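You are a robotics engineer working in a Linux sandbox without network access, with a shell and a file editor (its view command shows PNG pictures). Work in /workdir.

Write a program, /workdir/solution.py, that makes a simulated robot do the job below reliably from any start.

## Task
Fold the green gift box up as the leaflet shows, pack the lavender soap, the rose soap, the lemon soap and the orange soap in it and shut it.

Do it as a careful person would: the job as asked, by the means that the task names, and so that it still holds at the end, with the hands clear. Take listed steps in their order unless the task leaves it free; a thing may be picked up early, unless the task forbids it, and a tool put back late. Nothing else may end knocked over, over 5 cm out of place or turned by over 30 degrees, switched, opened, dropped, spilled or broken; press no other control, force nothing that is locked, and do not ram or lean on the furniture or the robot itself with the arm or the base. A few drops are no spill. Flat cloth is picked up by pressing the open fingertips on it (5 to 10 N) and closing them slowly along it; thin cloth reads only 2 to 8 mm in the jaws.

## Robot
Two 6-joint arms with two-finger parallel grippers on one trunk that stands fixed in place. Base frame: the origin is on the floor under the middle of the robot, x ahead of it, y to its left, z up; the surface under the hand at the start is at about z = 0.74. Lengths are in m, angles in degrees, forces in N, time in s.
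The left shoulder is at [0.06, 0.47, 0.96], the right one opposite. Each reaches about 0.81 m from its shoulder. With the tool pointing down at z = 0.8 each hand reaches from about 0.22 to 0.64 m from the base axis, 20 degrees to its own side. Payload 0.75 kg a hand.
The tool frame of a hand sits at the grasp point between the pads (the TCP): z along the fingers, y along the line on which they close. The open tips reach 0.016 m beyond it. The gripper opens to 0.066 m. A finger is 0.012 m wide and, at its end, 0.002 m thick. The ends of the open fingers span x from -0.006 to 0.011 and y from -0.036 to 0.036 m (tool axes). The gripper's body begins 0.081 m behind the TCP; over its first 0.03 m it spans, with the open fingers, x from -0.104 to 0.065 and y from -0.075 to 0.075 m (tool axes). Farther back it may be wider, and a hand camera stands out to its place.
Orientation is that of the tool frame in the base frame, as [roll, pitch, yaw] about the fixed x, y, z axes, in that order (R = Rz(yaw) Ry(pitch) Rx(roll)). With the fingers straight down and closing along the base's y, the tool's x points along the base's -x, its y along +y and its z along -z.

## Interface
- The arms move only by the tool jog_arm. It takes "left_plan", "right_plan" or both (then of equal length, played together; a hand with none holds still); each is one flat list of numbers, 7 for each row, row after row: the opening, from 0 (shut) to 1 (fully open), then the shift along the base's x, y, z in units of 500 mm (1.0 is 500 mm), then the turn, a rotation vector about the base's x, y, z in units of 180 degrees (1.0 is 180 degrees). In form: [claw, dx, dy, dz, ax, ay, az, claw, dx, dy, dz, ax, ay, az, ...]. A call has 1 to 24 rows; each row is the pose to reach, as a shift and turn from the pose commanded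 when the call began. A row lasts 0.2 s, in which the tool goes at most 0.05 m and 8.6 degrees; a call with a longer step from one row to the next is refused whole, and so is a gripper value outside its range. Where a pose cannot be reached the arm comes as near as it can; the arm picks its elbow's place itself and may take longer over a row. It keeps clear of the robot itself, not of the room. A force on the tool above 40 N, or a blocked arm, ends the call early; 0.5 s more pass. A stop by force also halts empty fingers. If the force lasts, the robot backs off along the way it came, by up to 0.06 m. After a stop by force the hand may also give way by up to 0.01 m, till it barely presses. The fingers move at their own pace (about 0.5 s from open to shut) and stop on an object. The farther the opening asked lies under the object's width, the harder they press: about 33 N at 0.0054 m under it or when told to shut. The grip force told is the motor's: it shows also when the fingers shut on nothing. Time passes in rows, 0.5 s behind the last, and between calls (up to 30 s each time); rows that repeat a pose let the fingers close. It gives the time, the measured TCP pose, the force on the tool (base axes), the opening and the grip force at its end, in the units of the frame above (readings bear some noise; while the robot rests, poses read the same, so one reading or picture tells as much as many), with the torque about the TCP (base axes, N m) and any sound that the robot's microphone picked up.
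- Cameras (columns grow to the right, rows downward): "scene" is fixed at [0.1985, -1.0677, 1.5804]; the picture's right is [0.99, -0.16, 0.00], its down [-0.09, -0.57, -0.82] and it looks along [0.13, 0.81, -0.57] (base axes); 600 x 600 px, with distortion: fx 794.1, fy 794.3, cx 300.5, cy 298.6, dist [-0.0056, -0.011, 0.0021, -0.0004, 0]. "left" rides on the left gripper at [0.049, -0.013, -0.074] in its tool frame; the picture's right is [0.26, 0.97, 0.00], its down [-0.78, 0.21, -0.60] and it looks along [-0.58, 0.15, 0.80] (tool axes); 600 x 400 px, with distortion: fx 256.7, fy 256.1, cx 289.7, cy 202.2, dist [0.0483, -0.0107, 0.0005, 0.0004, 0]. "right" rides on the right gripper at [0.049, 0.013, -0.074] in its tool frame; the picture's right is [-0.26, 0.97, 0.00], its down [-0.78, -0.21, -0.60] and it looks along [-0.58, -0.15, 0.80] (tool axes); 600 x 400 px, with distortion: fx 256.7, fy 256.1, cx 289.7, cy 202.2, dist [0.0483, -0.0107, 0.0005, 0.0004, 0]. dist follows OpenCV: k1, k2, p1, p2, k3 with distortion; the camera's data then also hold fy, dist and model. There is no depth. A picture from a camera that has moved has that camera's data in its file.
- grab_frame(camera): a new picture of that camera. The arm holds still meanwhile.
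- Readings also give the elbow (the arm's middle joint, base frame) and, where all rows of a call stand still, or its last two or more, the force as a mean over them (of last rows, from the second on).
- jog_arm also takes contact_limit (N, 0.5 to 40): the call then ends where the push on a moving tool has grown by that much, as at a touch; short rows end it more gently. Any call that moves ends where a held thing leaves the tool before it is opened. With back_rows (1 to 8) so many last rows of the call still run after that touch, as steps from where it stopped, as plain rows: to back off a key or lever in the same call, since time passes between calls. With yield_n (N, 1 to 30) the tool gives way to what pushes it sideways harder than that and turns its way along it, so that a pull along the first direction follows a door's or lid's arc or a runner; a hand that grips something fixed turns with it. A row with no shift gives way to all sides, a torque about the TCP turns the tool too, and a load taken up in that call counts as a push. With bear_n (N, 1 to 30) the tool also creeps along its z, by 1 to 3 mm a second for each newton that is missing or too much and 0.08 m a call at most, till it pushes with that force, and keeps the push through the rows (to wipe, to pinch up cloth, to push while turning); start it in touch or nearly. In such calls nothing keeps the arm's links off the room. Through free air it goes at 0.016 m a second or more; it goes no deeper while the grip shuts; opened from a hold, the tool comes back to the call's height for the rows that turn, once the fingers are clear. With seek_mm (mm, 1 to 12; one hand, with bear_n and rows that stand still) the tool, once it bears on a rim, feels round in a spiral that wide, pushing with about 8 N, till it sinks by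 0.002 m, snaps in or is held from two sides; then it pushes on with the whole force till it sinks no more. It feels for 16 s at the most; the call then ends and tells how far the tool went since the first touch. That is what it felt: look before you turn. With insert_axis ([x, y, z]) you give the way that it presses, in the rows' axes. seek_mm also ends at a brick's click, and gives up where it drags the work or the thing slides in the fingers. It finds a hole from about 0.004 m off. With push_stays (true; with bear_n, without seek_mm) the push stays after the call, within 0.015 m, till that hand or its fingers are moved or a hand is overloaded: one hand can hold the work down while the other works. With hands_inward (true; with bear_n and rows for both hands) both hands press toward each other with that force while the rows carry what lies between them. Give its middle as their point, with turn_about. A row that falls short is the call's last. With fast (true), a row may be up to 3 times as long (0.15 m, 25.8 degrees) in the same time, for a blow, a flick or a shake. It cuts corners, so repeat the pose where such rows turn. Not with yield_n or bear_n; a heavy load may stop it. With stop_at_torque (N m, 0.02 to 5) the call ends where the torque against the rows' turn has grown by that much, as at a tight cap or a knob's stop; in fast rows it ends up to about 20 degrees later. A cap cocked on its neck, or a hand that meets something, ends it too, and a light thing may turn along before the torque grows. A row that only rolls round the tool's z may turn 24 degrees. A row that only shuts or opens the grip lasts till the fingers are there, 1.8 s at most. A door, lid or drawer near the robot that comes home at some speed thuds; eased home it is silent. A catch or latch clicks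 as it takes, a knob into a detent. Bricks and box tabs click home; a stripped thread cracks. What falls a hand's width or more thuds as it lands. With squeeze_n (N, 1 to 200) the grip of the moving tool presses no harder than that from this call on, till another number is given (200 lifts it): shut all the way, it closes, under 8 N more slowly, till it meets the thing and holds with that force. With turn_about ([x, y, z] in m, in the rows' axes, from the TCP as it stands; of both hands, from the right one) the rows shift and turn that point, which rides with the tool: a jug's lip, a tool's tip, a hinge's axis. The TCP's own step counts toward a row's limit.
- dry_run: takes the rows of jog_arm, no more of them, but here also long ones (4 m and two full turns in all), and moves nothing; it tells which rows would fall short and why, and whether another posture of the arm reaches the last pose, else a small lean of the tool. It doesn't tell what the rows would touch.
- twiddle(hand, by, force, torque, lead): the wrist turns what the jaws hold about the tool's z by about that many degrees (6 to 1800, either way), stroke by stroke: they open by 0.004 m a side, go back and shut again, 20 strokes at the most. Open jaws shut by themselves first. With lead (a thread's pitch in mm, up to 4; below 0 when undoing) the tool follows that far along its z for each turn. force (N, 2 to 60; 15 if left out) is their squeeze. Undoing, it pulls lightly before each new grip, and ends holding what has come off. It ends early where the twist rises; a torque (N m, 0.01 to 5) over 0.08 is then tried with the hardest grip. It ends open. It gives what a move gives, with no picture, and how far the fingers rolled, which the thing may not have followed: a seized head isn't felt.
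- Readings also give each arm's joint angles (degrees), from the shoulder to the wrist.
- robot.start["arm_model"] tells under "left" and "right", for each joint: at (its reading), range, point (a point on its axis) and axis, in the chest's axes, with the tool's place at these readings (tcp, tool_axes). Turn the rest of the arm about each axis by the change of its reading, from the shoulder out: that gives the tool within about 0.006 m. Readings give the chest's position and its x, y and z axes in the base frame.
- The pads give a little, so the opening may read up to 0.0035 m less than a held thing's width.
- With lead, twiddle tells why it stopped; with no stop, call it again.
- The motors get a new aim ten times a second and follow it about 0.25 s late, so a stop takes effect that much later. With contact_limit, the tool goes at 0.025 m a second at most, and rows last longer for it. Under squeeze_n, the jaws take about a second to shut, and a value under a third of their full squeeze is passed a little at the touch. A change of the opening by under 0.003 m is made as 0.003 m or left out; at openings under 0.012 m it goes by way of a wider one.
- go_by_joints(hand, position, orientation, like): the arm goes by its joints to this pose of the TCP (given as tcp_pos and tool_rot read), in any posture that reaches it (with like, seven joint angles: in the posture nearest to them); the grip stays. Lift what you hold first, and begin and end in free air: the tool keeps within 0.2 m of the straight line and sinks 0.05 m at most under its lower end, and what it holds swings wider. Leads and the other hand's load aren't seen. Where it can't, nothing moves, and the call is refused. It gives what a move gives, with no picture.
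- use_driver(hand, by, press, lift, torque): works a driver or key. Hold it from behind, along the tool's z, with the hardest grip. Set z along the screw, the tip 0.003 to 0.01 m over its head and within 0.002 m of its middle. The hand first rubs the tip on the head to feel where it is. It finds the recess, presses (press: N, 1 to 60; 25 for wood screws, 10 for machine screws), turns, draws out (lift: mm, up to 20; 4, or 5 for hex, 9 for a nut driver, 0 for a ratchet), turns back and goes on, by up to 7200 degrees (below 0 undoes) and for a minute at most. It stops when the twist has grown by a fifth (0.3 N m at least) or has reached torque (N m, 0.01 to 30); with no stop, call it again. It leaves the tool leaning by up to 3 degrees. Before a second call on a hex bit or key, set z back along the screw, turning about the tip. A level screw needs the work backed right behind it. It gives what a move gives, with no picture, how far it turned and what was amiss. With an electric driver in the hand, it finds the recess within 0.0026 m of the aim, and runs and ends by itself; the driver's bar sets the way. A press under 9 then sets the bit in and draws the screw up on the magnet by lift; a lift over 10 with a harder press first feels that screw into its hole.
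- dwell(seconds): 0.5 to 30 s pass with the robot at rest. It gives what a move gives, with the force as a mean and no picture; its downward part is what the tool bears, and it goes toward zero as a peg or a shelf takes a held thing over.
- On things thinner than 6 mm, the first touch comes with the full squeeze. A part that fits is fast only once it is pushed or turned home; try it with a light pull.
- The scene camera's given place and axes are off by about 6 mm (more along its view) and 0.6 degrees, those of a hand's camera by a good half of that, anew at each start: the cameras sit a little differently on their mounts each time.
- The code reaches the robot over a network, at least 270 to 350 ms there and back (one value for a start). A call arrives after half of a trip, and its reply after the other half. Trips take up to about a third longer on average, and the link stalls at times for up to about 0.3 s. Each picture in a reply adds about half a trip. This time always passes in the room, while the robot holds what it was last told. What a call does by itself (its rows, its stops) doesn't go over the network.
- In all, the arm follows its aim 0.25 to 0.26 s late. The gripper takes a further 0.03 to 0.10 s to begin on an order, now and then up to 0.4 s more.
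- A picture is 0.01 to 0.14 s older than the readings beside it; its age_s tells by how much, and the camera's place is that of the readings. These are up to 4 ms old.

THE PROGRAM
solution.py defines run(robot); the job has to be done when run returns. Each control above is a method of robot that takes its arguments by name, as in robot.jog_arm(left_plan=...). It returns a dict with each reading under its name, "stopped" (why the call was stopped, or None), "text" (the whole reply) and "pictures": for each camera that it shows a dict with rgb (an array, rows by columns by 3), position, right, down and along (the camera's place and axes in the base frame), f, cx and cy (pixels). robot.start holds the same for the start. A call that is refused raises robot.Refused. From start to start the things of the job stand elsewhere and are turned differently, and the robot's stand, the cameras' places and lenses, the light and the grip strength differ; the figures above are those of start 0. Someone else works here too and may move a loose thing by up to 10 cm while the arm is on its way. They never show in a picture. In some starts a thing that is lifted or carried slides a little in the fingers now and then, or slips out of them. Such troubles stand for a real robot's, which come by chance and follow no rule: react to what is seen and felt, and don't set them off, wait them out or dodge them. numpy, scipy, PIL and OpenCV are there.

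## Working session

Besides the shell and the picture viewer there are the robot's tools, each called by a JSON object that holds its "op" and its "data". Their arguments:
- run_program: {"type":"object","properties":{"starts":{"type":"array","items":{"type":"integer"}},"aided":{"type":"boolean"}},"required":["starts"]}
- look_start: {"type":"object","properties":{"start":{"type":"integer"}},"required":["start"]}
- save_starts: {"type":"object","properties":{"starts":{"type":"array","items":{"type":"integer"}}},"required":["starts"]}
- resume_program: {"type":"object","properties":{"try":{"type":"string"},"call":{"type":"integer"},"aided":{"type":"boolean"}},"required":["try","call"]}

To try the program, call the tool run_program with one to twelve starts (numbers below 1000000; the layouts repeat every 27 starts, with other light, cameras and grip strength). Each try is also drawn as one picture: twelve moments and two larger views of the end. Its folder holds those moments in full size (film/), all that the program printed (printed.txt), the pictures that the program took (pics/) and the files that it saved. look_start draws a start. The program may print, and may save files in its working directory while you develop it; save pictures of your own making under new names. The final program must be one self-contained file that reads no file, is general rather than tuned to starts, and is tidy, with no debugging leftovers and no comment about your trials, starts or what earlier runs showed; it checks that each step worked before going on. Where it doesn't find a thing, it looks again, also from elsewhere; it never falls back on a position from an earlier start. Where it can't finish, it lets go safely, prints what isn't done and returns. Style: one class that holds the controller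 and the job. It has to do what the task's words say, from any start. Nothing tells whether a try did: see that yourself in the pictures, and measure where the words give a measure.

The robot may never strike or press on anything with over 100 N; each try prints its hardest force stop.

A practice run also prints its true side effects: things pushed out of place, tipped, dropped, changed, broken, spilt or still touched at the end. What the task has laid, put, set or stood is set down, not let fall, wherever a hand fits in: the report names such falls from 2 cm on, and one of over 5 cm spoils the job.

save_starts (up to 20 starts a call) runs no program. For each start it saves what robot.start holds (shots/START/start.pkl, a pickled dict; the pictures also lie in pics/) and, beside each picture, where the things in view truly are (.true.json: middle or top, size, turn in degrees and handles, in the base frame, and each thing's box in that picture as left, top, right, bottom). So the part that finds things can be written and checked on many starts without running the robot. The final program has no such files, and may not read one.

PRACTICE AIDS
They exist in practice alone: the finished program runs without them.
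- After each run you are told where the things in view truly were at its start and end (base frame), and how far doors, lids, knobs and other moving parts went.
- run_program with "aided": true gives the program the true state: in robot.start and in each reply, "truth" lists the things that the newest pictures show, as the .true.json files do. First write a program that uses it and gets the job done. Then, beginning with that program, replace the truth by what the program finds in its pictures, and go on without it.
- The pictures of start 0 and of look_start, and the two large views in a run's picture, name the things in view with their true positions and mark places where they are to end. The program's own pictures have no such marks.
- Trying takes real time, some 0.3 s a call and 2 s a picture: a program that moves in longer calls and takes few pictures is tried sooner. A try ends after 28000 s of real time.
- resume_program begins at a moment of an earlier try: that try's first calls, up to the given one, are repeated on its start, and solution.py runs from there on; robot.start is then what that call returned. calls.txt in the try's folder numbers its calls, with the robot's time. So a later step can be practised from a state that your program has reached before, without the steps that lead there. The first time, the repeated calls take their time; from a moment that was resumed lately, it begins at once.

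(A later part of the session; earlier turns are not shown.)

View /workdir/runs/035_start7/film.png

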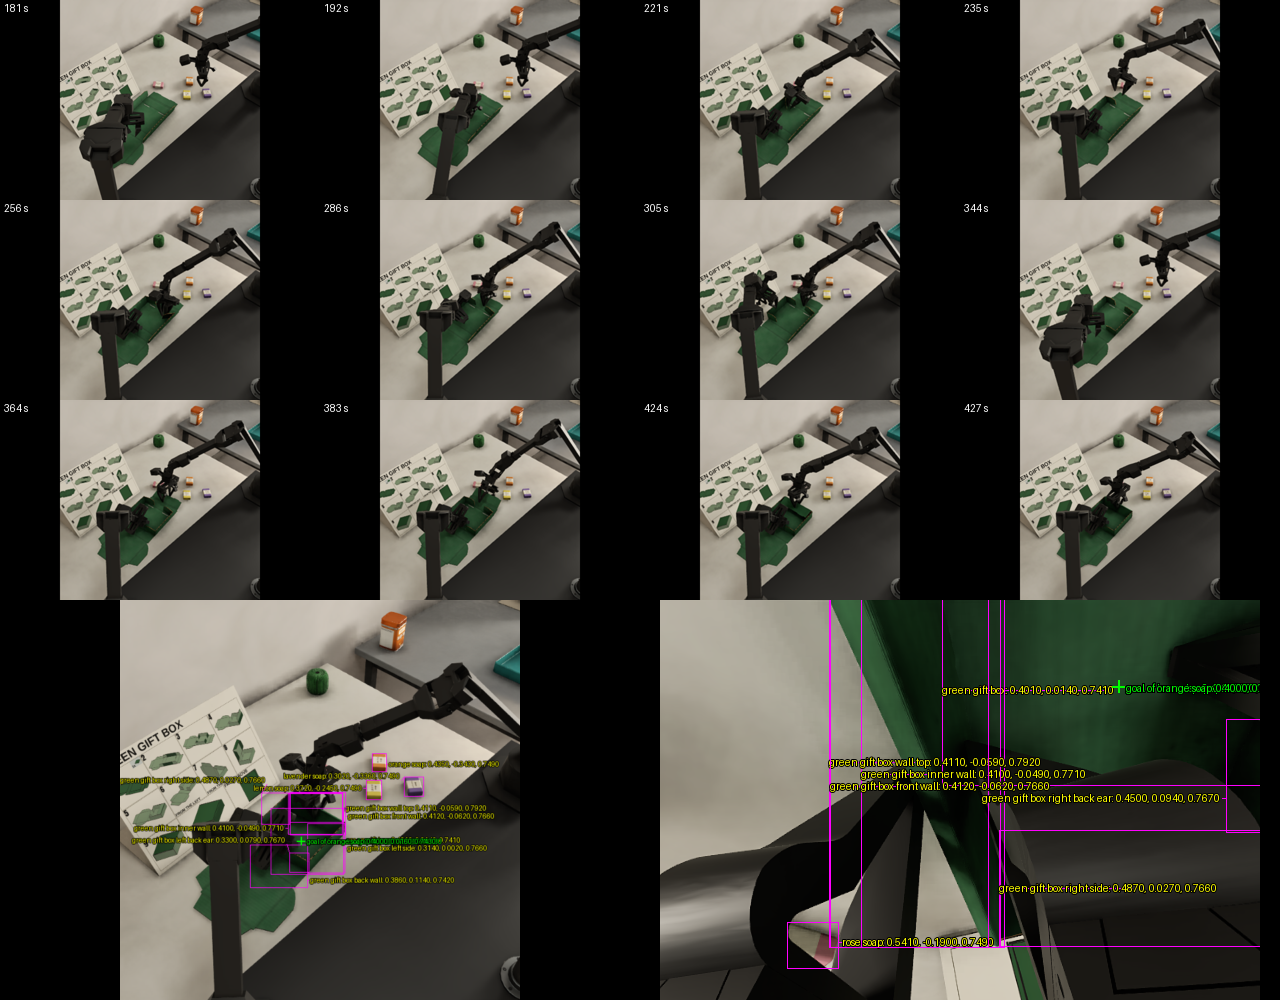

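```bash
cd /workdir && ls -la . dev runs | head -120
```

```text
.:
total 76
drwxr-xr-x  7 agent agent  4096 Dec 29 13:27 .
drwxr-xr-x 22 root  root   4096 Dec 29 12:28 ..
drwxr-xr-x  2 agent agent  4096 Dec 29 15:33 dev
drwxr-xr-x  2 agent agent  4096 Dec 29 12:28 pics
drwxr-xr-x 39 agent agent  4096 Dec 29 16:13 runs
drwxr-xr-x 29 agent agent  4096 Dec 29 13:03 shots
-rw-r--r--  1 agent agent 43028 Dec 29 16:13 solution.py
drwxr-xr-x  3 agent agent  4096 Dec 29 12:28 start0

dev:
total 15256
drwxr-xr-x 2 agent agent    4096 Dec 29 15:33 .
drwxr-xr-x 7 agent agent    4096 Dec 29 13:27 ..
-rw-r--r-- 1 agent agent 1148912 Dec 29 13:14 P.npy
-rw-r--r-- 1 agent agent     692 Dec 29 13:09 a1.py
-rw-r--r-- 1 agent agent    1967 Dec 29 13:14 a2.py
-rw-r--r-- 1 agent agent    1169 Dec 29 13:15 a3.py
-rw-r--r-- 1 agent agent    3970 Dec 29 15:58 aid.py
-rw-r--r-- 1 agent agent    1984 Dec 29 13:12 ba.py
-rw-r--r-- 1 agent agent    1472 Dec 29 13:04 base.py
-rw-r--r-- 1 agent agent     113 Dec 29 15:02 build.sh
-rw-r--r-- 1 agent agent  149147 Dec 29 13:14 cal.json
-rw-r--r-- 1 agent agent    1070 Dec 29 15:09 cal.py
-rw-r--r-- 1 agent agent    2601 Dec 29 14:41 check.py
-rw-r--r-- 1 agent agent     831 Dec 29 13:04 e1.py
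-rw-r--r-- 1 agent agent    1583 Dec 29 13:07 e2.py
-rw-r--r-- 1 agent agent    1441 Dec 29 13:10 e3.py
-rw-r--r-- 1 agent agent     770 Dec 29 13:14 e4.py
-rw-r--r-- 1 agent agent    2029 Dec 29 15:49 fake.py
-rw-r--r-- 1 agent agent    4333 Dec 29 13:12 flat.py
-rw-r--r-- 1 agent agent    3685 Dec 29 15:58 geo.py
-rw-r--r-- 1 agent agent    1260 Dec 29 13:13 half.json
-rw-r--r-- 1 agent agent    1226 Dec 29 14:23 id.py
-rw-r--r-- 1 agent agent    1071 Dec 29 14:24 id2.py
-rw-r--r-- 1 agent agent   15327 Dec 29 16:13 job.py
-rw-r--r-- 1 agent agent     774 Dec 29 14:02 k.py
-rw-r--r-- 1 agent agent    1199 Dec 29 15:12 k2.py
-rw-r--r-- 1 agent agent    1179 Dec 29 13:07 kin.py
-rwxr-xr-x 1 agent agent     202 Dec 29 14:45 last.sh
-rw-r--r-- 1 agent agent 4295007 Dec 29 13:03 m0.png
-rw-r--r-- 1 agent agent 4324259 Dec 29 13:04 m1.png
-rw-r--r-- 1 agent agent 4204088 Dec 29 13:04 m2.png
-rw-r--r-- 1 agent agent     658 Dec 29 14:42 mont.py
-rw-r--r-- 1 agent agent    8977 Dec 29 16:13 motion.py
-rw-r--r-- 1 agent agent     314 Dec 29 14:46 o1.py
-rw-r--r-- 1 agent agent    2523 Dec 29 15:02 opt.py
-rw-r--r-- 1 agent agent    2047 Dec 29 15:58 ov.py
-rw-r--r-- 1 agent agent    1787 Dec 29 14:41 s1.py
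-rw-r--r-- 1 agent agent   11061 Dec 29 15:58 see.py
-rw-r--r-- 1 agent agent     658 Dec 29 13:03 sum.py
-rw-r--r-- 1 agent agent    1343 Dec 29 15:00 t1.py
-rw-r--r-- 1 agent agent    1694 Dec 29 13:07 true_pose.json
-rw-r--r-- 1 agent agent     900 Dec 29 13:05 util.py
-rw-r--r-- 1 agent agent 1293419 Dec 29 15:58 v.png
-rw-r--r-- 1 agent agent    1409 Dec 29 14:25 x.py
-rw-r--r-- 1 agent agent    2196 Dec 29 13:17 x1.py
-rw-r--r-- 1 agent agent    1445 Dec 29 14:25 xb.py

runs:
total 156
drwxr-xr-x 39 agent agent 4096 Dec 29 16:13 .
drwxr-xr-x  7 agent agent 4096 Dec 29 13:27 ..
drwxr-xr-x  4 agent agent 4096 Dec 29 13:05 003_start24
drwxr-xr-x  4 agent agent 4096 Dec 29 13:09 004_start0
drwxr-xr-x  4 agent agent 4096 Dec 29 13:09 004_start4
drwxr-xr-x  4 agent agent 4096 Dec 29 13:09 004_start7
drwxr-xr-x  4 agent agent 4096 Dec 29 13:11 005_start0
drwxr-xr-x  4 agent agent 4096 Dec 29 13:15 006_start7
drwxr-xr-x  4 agent agent 4096 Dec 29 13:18 007_start7
drwxr-xr-x  4 agent agent 4096 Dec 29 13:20 008_start7
drwxr-xr-x  4 agent agent 4096 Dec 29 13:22 009_start7
drwxr-xr-x  4 agent agent 4096 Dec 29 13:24 010_start7
drwxr-xr-x  4 agent agent 4096 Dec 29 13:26 011_start7
drwxr-xr-x  4 agent agent 4096 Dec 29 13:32 012_start7
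drwxr-xr-x  4 agent agent 4096 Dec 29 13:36 013_start7
drwxr-xr-x  4 agent agent 4096 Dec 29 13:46 014_start7
drwxr-xr-x  4 agent agent 4096 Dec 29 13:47 015_start7
drwxr-xr-x  4 agent agent 4096 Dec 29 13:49 016_start7
drwxr-xr-x  4 agent agent 4096 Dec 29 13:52 017_start7
drwxr-xr-x  4 agent agent 4096 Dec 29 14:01 018_start7
drwxr-xr-x  4 agent agent 4096 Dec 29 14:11 019_start7
drwxr-xr-x  4 agent agent 4096 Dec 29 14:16 020_start7
drwxr-xr-x  4 agent agent 4096 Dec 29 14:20 021_start7
drwxr-xr-x  4 agent agent 4096 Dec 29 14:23 022_start22
drwxr-xr-x  4 agent agent 4096 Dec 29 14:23 022_start7
drwxr-xr-x  4 agent agent 4096 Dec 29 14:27 023_start7
drwxr-xr-x  4 agent agent 4096 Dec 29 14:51 024_start0
drwxr-xr-x  4 agent agent 4096 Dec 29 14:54 025_start0
drwxr-xr-x  4 agent agent 4096 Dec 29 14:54 025_start7
drwxr-xr-x  4 agent agent 4096 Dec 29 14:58 026_start0
drwxr-xr-x  4 agent agent 4096 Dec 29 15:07 027_start7
drwxr-xr-x  4 agent agent 4096 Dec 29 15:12 028_start7
drwxr-xr-x  4 agent agent 4096 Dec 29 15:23 029_start7
drwxr-xr-x  4 agent agent 4096 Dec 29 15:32 030_start7
drwxr-xr-x  4 agent agent 4096 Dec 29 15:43 031_start7
drwxr-xr-x  4 agent agent 4096 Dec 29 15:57 032_start7
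drwxr-xr-x  4 agent agent 4096 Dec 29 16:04 033_start7
drwxr-xr-x  4 agent agent 4096 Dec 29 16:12 034_start7
drwxr-xr-x  4 agent agent 4096 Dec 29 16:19 035_start7
```

```bash
cd /workdir && cat dev/motion.py dev/geo.py
```

```text
import cv2
import numpy as np
from scipy import ndimage
from scipy.linalg import block_diag
from scipy.spatial import cKDTree
from scipy.spatial.transform import Rotation

HANDS = ("left", "right")
JOINTS = [0, 1, 3, 4, 5, 6]
TABLE = 740.0
OPEN = 66.0
STIFFNESS = np.array([3, 2.8, 6.5, 1.0, 0.9, 0.2])
DOWN = np.diag([-1.0, 1.0, -1.0])


def rot(vector):
    """Rotation matrix of a rotation vector in radians."""
    return cv2.Rodrigues(np.asarray(vector, float))[0]


def log(matrix):
    """Rotation vector, in radians, of a rotation matrix."""
    return Rotation.from_matrix(matrix).as_rotvec()


def yawed(degrees):
    return rot([0, 0, np.radians(degrees)])


class Motion:
    def __init__(self, robot):
        self.robot = robot
        self.reading = robot.start
        self.chain, self.aim, self.bias, self.push = {}, {}, {}, {}
        self.opening, self.goal, self.force, self.strain = {}, {}, {}, {}
        for hand in HANDS:
            model = robot.start["arm_model"][hand]
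            chest = np.array([0, 0, 960.0])
            axes = np.array(model["axis"])[JOINTS]
            self.chain[hand] = dict(
                zero=np.radians(np.array(model["at"])[JOINTS]),
                points=np.array(model["point"])[JOINTS] * 1000 + chest,
                axes=axes / np.linalg.norm(axes, axis=1)[:, None],
                tcp=np.array(model["tcp"]) * 1000 + chest,
                frame=rot(log(np.array(model["tool_axes"]).T)),
                limits=np.radians(np.array(model["range"])[JOINTS]))
            self.bias[hand] = np.zeros(6)
            self.force[hand], self.strain[hand] = np.zeros(3), np.zeros(6)
            self.aim[hand] = self.joints(hand)
            self.goal[hand] = self.joints(hand)
            self.push[hand] = np.zeros(6)
            self.opening[hand] = robot.start[hand + "_width"] * 1000
        self.state, self.doubt, self.angles = np.zeros(len(SPREAD)), np.diag(SPREAD ** 2), {}
        self.locked = set()

    @property
    def box(self):
        return self.state[BOX]

    def offset(self, hand):
        return np.radians(self.state[OFFSET[hand]])

    # ---- kinematics
    def forward(self, hand, q):
        """TCP, tool axes and Jacobian of an arm at the joint angles q."""
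        chain = self.chain[hand]
        frame, shift, axes, points = np.eye(3), np.zeros(3), [], []
        for axis, point, angle in zip(chain["axes"], chain["points"], q - chain["zero"]):
            axes.append(frame @ axis)
            points.append(frame @ point + shift)
            turn = rot(axis * angle)
            shift = shift + frame @ (point - turn @ point)
            frame = frame @ turn
        tcp = frame @ chain["tcp"] + shift
        axes = np.array(axes)
        return tcp, frame @ chain["frame"], np.vstack([np.cross(axes, tcp - points).T, axes.T])

    def inverse(self, hand, tcp, frame, q):
        """Joint angles near q that give a pose, or None."""
        limits = self.chain[hand]["limits"]
        weight = np.array([1, 1, 1, 200, 200, 200.0])
        for _ in range(40):
            at, axes, jacobian = self.forward(hand, q)
            error = np.r_[tcp - at, log(frame @ axes.T)] * weight
            if np.abs(error).max() < 0.01:
                return q
            jacobian = jacobian * weight[:, None]
            step = np.linalg.solve(jacobian.T @ jacobian + np.eye(6), jacobian.T @ error)
            q = np.clip(q + step * min(1, 0.3 / np.abs(step).max()), *limits.T)
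        return None

    def joints(self, hand):
        return np.radians(np.array(self.reading[hand + "_joint angles"])[JOINTS])

    def tool(self, hand):
        """Where a hand truly is: TCP and axes."""
        return self.forward(hand, self.joints(hand) + self.offset(hand))[:2]

    def target(self, hand):
        return self.forward(hand, self.goal[hand] + self.offset(hand))[:2]

    def trace(self, hand, way, pace):
        """Joint readings and openings, row by row, along straight legs through the given poses."""
        q, opening, rows = self.goal[hand] + self.offset(hand), self.opening[hand], []
        tcp, frame, _ = self.forward(hand, q)
        for to, axes, width in way:
            turn = log(axes @ frame.T)
            count = int(np.ceil(max(np.linalg.norm(to - tcp) / pace, np.degrees(np.linalg.norm(turn)) / min(6, pace / 3), 1e-3)))
            for k in np.arange(1, count + 1) / count:
                q = self.inverse(hand, tcp + k * (to - tcp), rot(k * turn) @ frame, q)
                if q is None:
                    raise RuntimeError(f"the {hand} hand does not reach {to.round()}")
                rows.append((q - self.offset(hand), opening + k * (width - opening)))
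            tcp, frame, opening = to, axes, width
        return rows

    def move(self, ways, pace=22.0, free=True, forces={}, **options):
        """Takes the hands through poses, while what their fingertips push with changes to the given forces."""
        plans = {hand: [(self.goal[hand], self.opening[hand])] for hand in forces}
        plans.update({hand: self.trace(hand, way, pace) for hand, way in ways.items()})
        change = {hand: forces.get(hand, self.force[hand]) - self.force[hand] for hand in plans}
        count = max(max(len(plans[hand]), int(np.linalg.norm(change[hand]) / 4) + 1) for hand in plans)
        steps = []
        last = {hand: (self.aim[hand], self.opening[hand]) for hand in plans}
        for k in range(count):
            step = {hand: self.lead(hand, *rows[min(k, len(rows) - 1)], self.force[hand] + change[hand] / count)
                    for hand, rows in plans.items()}
            parts = 1
            for hand in plans:
                (a, axes, _), (b, turned, _) = self.forward(hand, last[hand][0]), self.forward(hand, step[hand][0])
                parts = max(parts, np.linalg.norm(b - a) / 45, np.degrees(np.linalg.norm(log(turned @ axes.T))) / 7.5)
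            parts = int(np.ceil(parts))
            for share in np.arange(1, parts + 1) / parts:
                steps.append({hand: [a + share * (b - a) for a, b in zip(last[hand], step[hand])] for hand in plans})
            last = step
        for first in range(0, len(steps), 24):
            self.play(steps[first:first + 24], options)
        for hand in plans:
            if (free is True or free == hand) and not self.force[hand].any():
                self.learn(hand)

    def lead(self, hand, goal, opening, force):
        """The aim that takes the soft joints to a goal against the arm's weight, their friction and a force."""
        _, axes, jacobian = self.forward(hand, goal)
        lever = (np.cross(jacobian[3:].T, 130 * axes[:, 2])[:, 2] - jacobian[2]) / 1000
        torque = (jacobian[:3].T + np.cross(jacobian[3:].T, 16 * axes[:, 2])) @ force / 1000
        sag = np.array([0, -0.2, 0.35, -0.03, 0.03, 0]) + lever * [0, 3.4, 0, 6.3, 4, 0]
        band = np.array([0.18, 0.33 + 1.9 * abs(lever[1] - torque[1] / 25), 0.45, 0.17, 0.26, 0.17])
        band *= 1 + 0.02 * np.linalg.norm(force)
        strain = torque / STIFFNESS
        step = np.degrees(goal - self.goal[hand]) + strain - self.strain[hand]
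        self.push[hand] = np.clip(self.push[hand] + step / 0.15, -1, 1)
        self.goal[hand], self.opening[hand], self.force[hand], self.strain[hand] = goal, opening, force, strain
        return goal - self.bias[hand] + np.radians(strain - sag + band * self.push[hand]), opening

    def anchor(self, hand, tcp, frame):
        """Goes to a pose by the joints; the commanded pose is exactly known from then on."""
        angles = Rotation.from_matrix(frame).as_euler("xyz", degrees=True)
        self.reading = self.robot.go_by_joints(hand=hand, position=(tcp / 1000).tolist(), orientation=angles.tolist())
        self.aim[hand] = self.inverse(hand, tcp, frame, self.joints(hand))
        self.goal[hand], self.push[hand] = self.joints(hand), np.zeros(6)

    def play(self, steps, options):
        arguments = {}
        for hand in steps[0]:
            tcp, frame, _ = self.forward(hand, self.aim[hand])
            flat = []
            for step in steps:
                self.aim[hand], opening = step[hand]
                to, axes, _ = self.forward(hand, self.aim[hand])
                flat += [min(max(opening / OPEN, 0), 1), *((to - tcp) / 500), *(log(axes @ frame.T) / np.pi)]
            arguments[hand + "_plan"] = [float(v) for v in flat]
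        self.reading = self.robot.jog_arm(**arguments, **options)
        if self.reading["stopped"] or "short" in self.reading["text"]:
            print("STOP", (self.reading["stopped"] or "")[:90], [l[:200] for l in self.reading["text"].split("\n") if "short" in l])
            for hand in steps[0]:
                self.aim[hand], self.goal[hand], self.push[hand] = self.joints(hand), self.joints(hand), np.zeros(6)
            raise RuntimeError("a move was stopped")

    def learn(self, hand):
        self.bias[hand] += 0.2 * (self.joints(hand) - self.goal[hand]) * (np.abs(self.push[hand]) == 1)


def mirrored(half):
    return half + [(-u, v) for u, v in half[::-1]]


def make_panels():
    """The blank, in mm about the middle of its base: parent, hinge point, way out from it, outline."""
    panels = {
        "base": (None, None, None, mirrored([(86.5, -76.5), (86.5, 76.5)])),
        "front wall": ("base", (0, -76.5), (0, -1), mirrored([(86.5, -124.75), (86.5, -76.5)])),
        "wall top": ("front wall", (0, -124.75), (0, -1), mirrored([(84, -131.5), (84.3, -124.75)])),
        "inner wall": ("wall top", (0, -131.5), (0, -1), mirrored([(81.2, -178), (84, -131.5)])),
        "back wall": ("base", (0, 76.5), (0, 1), mirrored([(86, 76.5), (86, 124.75)])),
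        "lid": ("back wall", (0, 124.75), (0, 1), mirrored([(82.5, 124.75), (82, 267.7)])),
        "lid flap": ("lid", (0, 267.7), (0, 1), mirrored([(76.5, 267.7), (65.2, 307.4)]))}
    for name, sign in (("left", -1), ("right", 1)):
        for part, parent, hinge, way, outline in (
                ("side", "base", (86.5, 0), (1, 0), [(86.5, -73.2), (135, -73.2), (135, 73.2), (86.5, 73.2)]),
                ("front ear", name + " side", (111, -73.2), (0, -1),
                 [(89.5, -73.2), (89.5, -133.4), (123.2, -133.5), (133.2, -113.2), (133, -73.2)]),
                ("back ear", name + " side", (111, 73.2), (0, 1),
                 [(89.5, 73.2), (132.7, 73.2), (132.8, 109.1), (122.6, 129.2), (89.5, 129.3)]),
                ("tab", "inner wall", (47, -178), (0, -1), [(29, -178), (32, -181), (62, -181), (65, -178)]),
                ("lid wing", "lid", (82, 205), (1, 0),
                 [(82, 131.9), (90.3, 133.6), (100.9, 141.1), (112.5, 157.3), (121.8, 175.5), (121.6, 245.8), (82, 260.9)])):
            hinge, way, *outline = [(sign * u, v) for u, v in [hinge, way] + outline[::sign]]
            panels[f"{name} {part}"] = (parent, hinge, way, outline)
    return panels


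PANELS = make_panels()


def folded(angles):
    """Turn and shift of each panel's middle plane in the box's frame, for the given crease angles."""
    places = {"base": (np.eye(3), np.array([0, 0, 1.5]))}
    for name, (parent, hinge, way, _) in PANELS.items():
        if parent:
            frame, shift = places[parent]
            turn = rot(np.array([way[1], -way[0], 0]) * np.radians(angles.get(name, 0)))
            pivot = np.array([*hinge, 0])
            places[name] = (frame @ turn, shift + frame @ (pivot - turn @ pivot))
    return places


def make_slabs():
    """For each panel: the planes that bound it, points along its edges with their directions, and the same for the
    middles of its cut faces."""
    slabs = {}
    for name, (*_, outline) in PANELS.items():
        corners = np.c_[outline, np.zeros(len(outline))]
        sides = np.roll(corners, -1, 0) - corners
        lengths = np.linalg.norm(sides, axis=1)
        normals = np.cross(sides / lengths[:, None], [0, 0, 1])
        normals *= np.sign(np.sum(normals * (corners - corners.mean(0)), 1))[:, None]
        planes = np.vstack([np.c_[normals, np.sum(normals * corners, 1)], [0, 0, 1, 1.5], [0, 0, -1, 1.5]])
        rim = [(*(corner + side * share + [0, 0, face]), *(side / length))
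               for corner, side, length in zip(corners, sides, lengths) for face in (-1.5, 1.5)
               for share in (np.arange(int(length / 3) + 1) + 0.5) / (int(length / 3) + 1)]
        rim = np.array(rim)
        cuts = rim[rim[:, 2] > 0] * [1, 1, 0, 1, 1, 1]
        for other, (parent, hinge, way, _) in PANELS.items():
            if parent and name in (other, parent):
                cuts = cuts[np.abs((cuts[:, :2] - hinge) @ way) > 0.1]
        slabs[name] = planes, rim, cuts
    return slabs


SLABS = make_slabs()
```

```bash
cd /workdir && cat dev/job.py
```

```text
YAW = 8.0
SHOULDER = {"left": np.array([60, 470.0]), "right": np.array([60, -470.0])}
OTHER = {"left": "right", "right": "left"}


def sin(degrees):
    return np.sin(np.radians(degrees))


def cos(degrees):
    return np.cos(np.radians(degrees))


class Job(Motion, Sight):
    def world(self, points, box=None):
        x, y, yaw = self.box if box is None else box
        return np.asarray(points, float) @ yawed(yaw).T + [x, y, TABLE]

    def local(self, points):
        return (np.asarray(points, float) - [*self.box[:2], TABLE]) @ yawed(self.box[2])

    def place(self, point, heading, side=0, back=0, opening=0, finger=0):
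        """The pose that puts the end of a finger on a point."""
        frame = yawed(heading) @ DOWN @ rot([np.radians(side), 0, 0]) @ rot([0, -np.radians(back), 0])
        rise = np.array([0, 0, 4.5 * abs(sin(back))])
        return point + rise - frame @ [3.5, finger * opening / 2, 16], frame, opening

    def pose(self, point, heading, *lean, **grip):
        return self.place(self.world(point), self.box[2] + heading, *lean, **grip)

    def natural(self, hand, point, least=10):
        """A pose for the shut fingertips that leans toward the hand's shoulder as far as the reach asks."""
        way = point[:2] - SHOULDER[hand]
        back = np.degrees(np.arcsin(np.clip((np.linalg.norm(way) - 565) / 216, sin(least), 0.7)))
        return self.place(point, np.degrees(np.arctan2(way[1], way[0])), 0, back)

    def tip(self, hand, finger=0):
        tcp, frame = self.tool(hand)
        return tcp + frame @ [3.5, finger * self.reading[hand + "_width"] * 500, 16]

    def raised(self, pose, height):
        tcp, frame, opening = pose
        return np.array([*tcp[:2], max(tcp[2], TABLE + height)]), frame, opening

    def above(self, hand, pose, height=110):
        """The way up from where a hand is and over to above a pose."""
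        return [self.raised((*self.target(hand), self.opening[hand]), height), self.raised(pose, height)]

    def rest(self, *hands):
        spots = {"left": ([300, 230, TABLE + 150], -40), "right": ([300, -250, TABLE + 150], 40)}
        self.move({hand: self.above(hand, self.place(np.array(spots[hand][0]), spots[hand][1], opening=OPEN), 120) for hand in hands}, pace=40)

    def wait(self, seconds):
        self.reading = self.robot.dwell(seconds=seconds)

    def press(self, poses, force):
        """Sets fingertips down on the card and presses on it."""
        self.move({hand: self.above(hand, pose) + [self.shifted(pose, 25)] for hand, pose in poses.items()}, pace=30)
        self.move({hand: [pose] for hand, pose in poses.items()}, pace=7, free=False)
        self.bear(force, *poses)
        for hand in poses:
            self.touch(hand, 3)

    def shifted(self, pose, height):
        return (pose[0] + [0, 0, height], *pose[1:])

    def bear(self, force, *hands):
        self.move({}, forces={hand: np.array([0, 0, -force]) for hand in hands}, free=False)

    def touch(self, hand, height):
        """Takes in that the lowest corner of a hand's fingers rests on a surface."""
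        half, frame = self.reading[hand + "_width"] * 500, self.tool(hand)[1]
        corners = np.array([(x, sign * (half + 2), 16) for x in (-1, 8) for sign in (1, -1)])
        self.feel(hand, corners[np.argmin(corners @ frame[2])], TABLE + height)

    def release(self, *hands):
        poses = {hand: (*self.tool(hand), self.opening[hand]) for hand in hands}
        self.move({hand: [pose] for hand, pose in poses.items()}, forces=dict.fromkeys(hands, np.zeros(3)), free=False)
        self.move({hand: [self.shifted(pose, by) for by in (3, 12, 40)] for hand, pose in poses.items()}, pace=10, free=False)

    def slide(self, goal, spots):
        """Slides the box to a pose under both hands' fingertips."""
        start = self.box.copy()
        self.press({hand: self.natural(hand, self.world(spot)) for hand, spot in spots.items()}, 8)
        self.note("pressed", "left")
        count = int(np.abs((goal - start) * [1, 1, 3]).max() / 12) + 1
        boxes = [start + (goal - start) * k / count for k in range(1, count + 1)]
        self.move({hand: [self.natural(hand, self.world(spot, box)) for box in boxes] for hand, spot in spots.items()}, free=False)
        self.note("slid", "left")
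        self.box[:] = goal
        self.release(*spots)

    def hold(self, hand, spot, lean, force=20):
        """Pins the box under a hand's shut fingertips."""
        self.press({hand: self.pose((*spot, 3), *lean)}, force)

    def draw(self, hand, shift):
        """Draws the box along under the fingertips that pin it."""
        force, start, (tcp, frame) = self.force[hand], self.tip(hand)[:2], self.target(hand)
        pull = np.array([*(3 * shift / np.linalg.norm(shift)), -10])
        self.move({hand: [(tcp + [*shift, 0], frame, 0)]}, pace=8, free=False, forces={hand: pull})
        self.move({}, free=False, forces={hand: force})
        self.box[:2] += self.tip(hand)[:2] - start

    def spot(self, name, point):
        """Where a point of the blank is now, in the box's frame."""
        frame, shift = folded(self.angles)[name]
        return frame @ [*point, 0] + shift

    def beside(self, name, hand, heading, back, shift=0):
        """For work at a crease: poses of the outer fingertip by its distance out from the crease, its height and its
        lean away from it; and where that fingertip is in the same terms."""
        hinge, way = (np.array(vector, float) for vector in PANELS[name][1:3])
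        hinge, outer = hinge + shift * way, np.sign(way @ [-sin(heading), cos(heading)])

        def pose(out, z, lean, opening=OPEN, finger=1):
            return self.pose((*(hinge + out * way), z), heading, outer * lean, back, opening=opening, finger=finger * outer)

        def where(finger=1):
            tip = self.local(self.tip(hand, finger * outer))
            return np.array([(tip[:2] - hinge) @ way, tip[2] - 4.5 * abs(sin(back))])
        return pose, where

    def pry(self, name, width, lifter, pose, where, force, height):
        """Drags the free edge of a flat panel up by friction, so far that its crease keeps it off the table."""
        holder, up = OTHER[lifter], np.array([0, 0, 1.0])
        for _ in range(4):
            self.move({lifter: self.above(lifter, pose(width + 10, 50, 6), 50) + [pose(width + 10, 50, 6)]}, pace=30)
            self.look([lifter])
            out = yawed(self.box[2]) @ [*PANELS[name][2], 0]
            self.move({lifter: [pose(width + 8, 8, 6)]}, pace=12, free=lifter)
            self.move({lifter: [pose(width + 5, 0, 6), pose(width, 0, 6)]}, pace=4, free=False, forces={lifter: -2 * up})
            self.move({}, free=False, forces={lifter: -3 * up - force * out, holder: -20 * up + 0.5 * force * out})
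            self.note("preload", lifter, where)
            edge, top = where(), 0
            if abs(edge[0] - width) < 12:
                self.box[:2] += (edge[0] + 3 - width) * out[:2]
                for z in np.arange(1, 14) * height / 5:
                    angle = np.degrees(np.arcsin(min(z, top + height / 4) / width))
                    along, across = cos(angle) * out + sin(angle) * up, cos(angle) * up - sin(angle) * out
                    self.move({lifter: [pose(width * cos(angle) - 3, z, 6 + angle / 4)]}, pace=4, free=False, forces={lifter: 90 / width * across - force * along})
                    self.note(round(z), lifter, where)
                    tip = where() - [0, min(edge[1], 2)]
                    if np.linalg.norm(tip) < 0.85 * width - 3:
                        break
                    top = tip[1]
                    if top > height:
                        break
            clear = max(where()[1], top) + 6
            self.move({lifter: [pose(width + 12, clear, 14)]}, pace=10, free=False, forces={lifter: 0 * up, holder: -20 * up})
            if top > 0.82 * height:
                return
        raise RuntimeError(f"the {name} does not come off the table")

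    def fold_up(self, name, width, lifter, heading, back, holder_lean, most, first=None, then=None, seconds=20):
        """Lifts a panel off the table and folds it over while the other hand pins its neighbour."""
        hinge, way = (np.array(vector, float) for vector in PANELS[name][1:3])
        (pose, where), holder = self.beside(name, lifter, heading, back), OTHER[lifter]
        self.hold(holder, hinge - 103 * way, holder_lean)
        if first is not None:
            self.draw(holder, first - self.box[:2])
        self.pry(name, width, lifter, pose, where, 16, 0.4 * width)
        self.move({lifter: [pose(width + 9, 8, 14), pose(width + 6, -2, 14), pose(width - 11, -2, 16)]}, pace=6, free=False)
        self.note("under", lifter, where)
        low = [(width - 22, 3), (width - 30, 9), (width - 38, 14), (3, 0.42 * width), (-6, 0.46 * width)]
        self.move({lifter: [pose(out, z, lean) for (out, z), lean in zip(low, (17, 20, 23, 26, 29))]}, pace=6, free=False,
                  forces={holder: yawed(self.box[2]) @ [*(4 * way), -20]})
        self.note("up", lifter, where)
        radius = 0.62 * width
        arc = [pose(radius * cos(angle), 1.5 + radius * sin(angle), min(36, angle / 4), max(45, 100 - angle / 3)) for angle in np.linspace(120, most, 4)]
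        self.move({lifter: arc}, pace=6, free=False, forces={holder: np.array([0, 0, -18.0])})
        self.note("arc", lifter, where)
        self.wait(seconds)
        self.note("held", lifter, where)
        self.move({lifter: arc[-2::-1] + [pose(0, radius + 5, 26), pose(22, width - 5, 20), pose(25, width + 30, 14)]}, pace=10, free=False)
        self.look([lifter], [{name: angle} for angle in (85, 45, 10)])
        if then is not None:
            self.draw(holder, then - self.box[:2])
        self.release(holder)

    def fold_front(self):
        """Raises the front wall, and rolls the wall top and the inner wall over the ears until the tabs are home."""
        (pose, where), creases = self.beside("front wall", "right", 0, 0), ["front wall", "wall top", "inner wall"]
        self.hold("left", (-5, 35), (0, 38, 0))
        self.pry("inner wall", 70, "right", *self.beside("inner wall", "right", 0, 0, -23.5), 14, 43)
        self.move({"right": [pose(116, 25, 48), pose(114, 8, 48), pose(110, -1, 48)]}, pace=12, free=False)
        for out, z, lean in ((85, -1, 49), (72, 0, 50), (58, 0, 50), (42, 2, 50), (37, 13, 48), (32, 22, 45), (25, 30, 40), (13, 37, 30), (0, 39, 22), (-10, 40, 20)):
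            self.move({"right": [pose(out, z, lean)]}, pace=8, free=False)
            self.note((out, z), "right", where)
        self.wait(10)
        self.snap("scene", "right")
        self.move({"right": [pose(20, 45, 30), pose(55, 55, 30), pose(75, 80, 30), pose(80, 110, 35), pose(80, 110, 35, 0), pose(80, 60, 35, 0)]}, pace=14, free=False)
        self.note("out", "right", where)
        for angle in (50, 65, 80):
            self.move({"right": [pose(84 * cos(angle), 84 * sin(angle), 35, 0)]}, pace=8, free=False)
            self.note(angle, "right", where)
        for turn, lean in ((5, 35), (30, 35), (55, 35), (75, 35), (95, 33), (115, 28), (135, 22), (150, 14), (165, 6), (180, 0)):
            out = -6.75 * sin(turn / 2) - 33 * sin(turn) + 1.5 * cos(turn)
            z = 49.75 + 6.75 * cos(turn / 2) + 33 * cos(turn) + 1.5 * sin(turn)
            gap = min(OPEN, max(1.5 - out, 40 * (10 < turn < 80)) / cos(lean))
            ahead = 4 * min(turn / 90, 1)
            self.move({"right": [pose(out - ahead, z - ahead * sin(turn) * 2, lean, gap, -1)]}, pace=8, free=False)
            self.note((turn, round(gap), round(self.reading["right_width"] * 1000)), "right", lambda: where(-1))
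        self.move({"right": [pose(-5, 14, 0, 0)]}, pace=8, free=False)
        self.note(("pinch", round(self.reading["right_width"] * 1000, 1)), "right", where)
        self.snap("scene", "right")
        self.move({"right": [pose(12, 14, 0, 30), pose(12, 90, 0, 30)]}, pace=10, free=False)
        self.release("left")
        self.angles.update(dict.fromkeys(creases + ["left side", "right side", "left front ear", "right front ear"], 90))
        self.locked = {name for name in self.angles if self.angles[name] == 90}
        self.look(HANDS)

    def fold_ears(self, end):
        """Turns the two front or back ears in, pushing low down so that the sides stay upright."""
        hand, way, radius, most = ("right", -1, 46, 135) if end == "front" else ("left", 1, 43, 140)
        holder = OTHER[hand]
        self.hold(holder, (0, -100 * way), (0, -25 * way, 0), force=15)
        for side, sign in (("right", 1), ("left", -1)):
            def push(angle, z=None):
                share = np.clip(angle / 150, 0, 1)
                point = (sign * (89 - radius * sin(angle)), way * (73.2 + radius * cos(angle)), z or np.interp(angle, (75, 150), (15, 9)))
                return self.pose(point, -90 * way, sign * way * (8 - 23 * share), 18 + 8 * share, opening=OPEN - 56 * share, finger=sign * way)
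            self.move({hand: self.above(hand, push(-35, 80), 90)}, pace=30, free=hand)
            self.look([hand], moved=4)
            self.move({hand: [push(-35, 60), push(-35)]}, pace=15, free=hand)
            self.move({hand: [push(angle) for angle in np.linspace(-15, most, 12)]}, pace=8, free=False)
            self.note("in", hand)
            self.wait(10)
            self.move({hand: [push(angle) for angle in (120, 100, 80, 55)] + [push(50, 80)]}, pace=10, free=False)
            self.note("back", hand)
            self.angles[f"{side} {end} ear"] = 85
            if end == "back":
                nudge = [self.pose((sign * u, 55, z), -90, sign * 12, 18, opening=OPEN, finger=sign) for u, z in ((112, 80), (112, 32), (83, 32), (105, 32), (105, 80))]
                self.move({hand: nudge}, pace=15, free=False)
                self.note("nudged", hand)
        self.release(holder)
        self.look([hand], moved=4)

    def stages(self):
        def begin():
            for hand in HANDS:
                self.anchor(hand, self.forward(hand, self.joints(hand))[0] + [0, 20 * (hand == "left"), 20], DOWN)
            self.rest(*HANDS)
            self.look(HANDS)
            goal = np.array([355, 30, YAW])
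            for _ in range(3):
                self.slide(goal, {"left": (0, 170, 3), "right": (0, -150, 3)})
                self.rest(*HANDS)
                self.look(HANDS, moved=15)
                if (np.abs(self.box - goal) < [10, 10, 3]).all():
                    break
        def far():
            self.fold_up("right side", 48.5, "left", -90, 22, (-12, -19, 21), 168)
            self.rest(*HANDS)
        def near():
            self.fold_up("left side", 48.5, "right", 90, 20, (42, 0, -21), 168, (405, 20), (390, 10))
            self.rest(*HANDS)
        def ears():
            if self.box[0] > 405:
                self.hold("left", (0, 0), (0, 0, 0))
                self.draw("left", (390, 10) - self.box[:2])
                self.release("left")
                self.rest(*HANDS)
                self.look(HANDS)
            self.fold_ears("front")
            self.rest(*HANDS)
            self.fold_ears("back")
            self.rest(*HANDS)
        def front():
            self.fold_front()
            self.rest(*HANDS)
        return [begin, far, near, ears, front]
```

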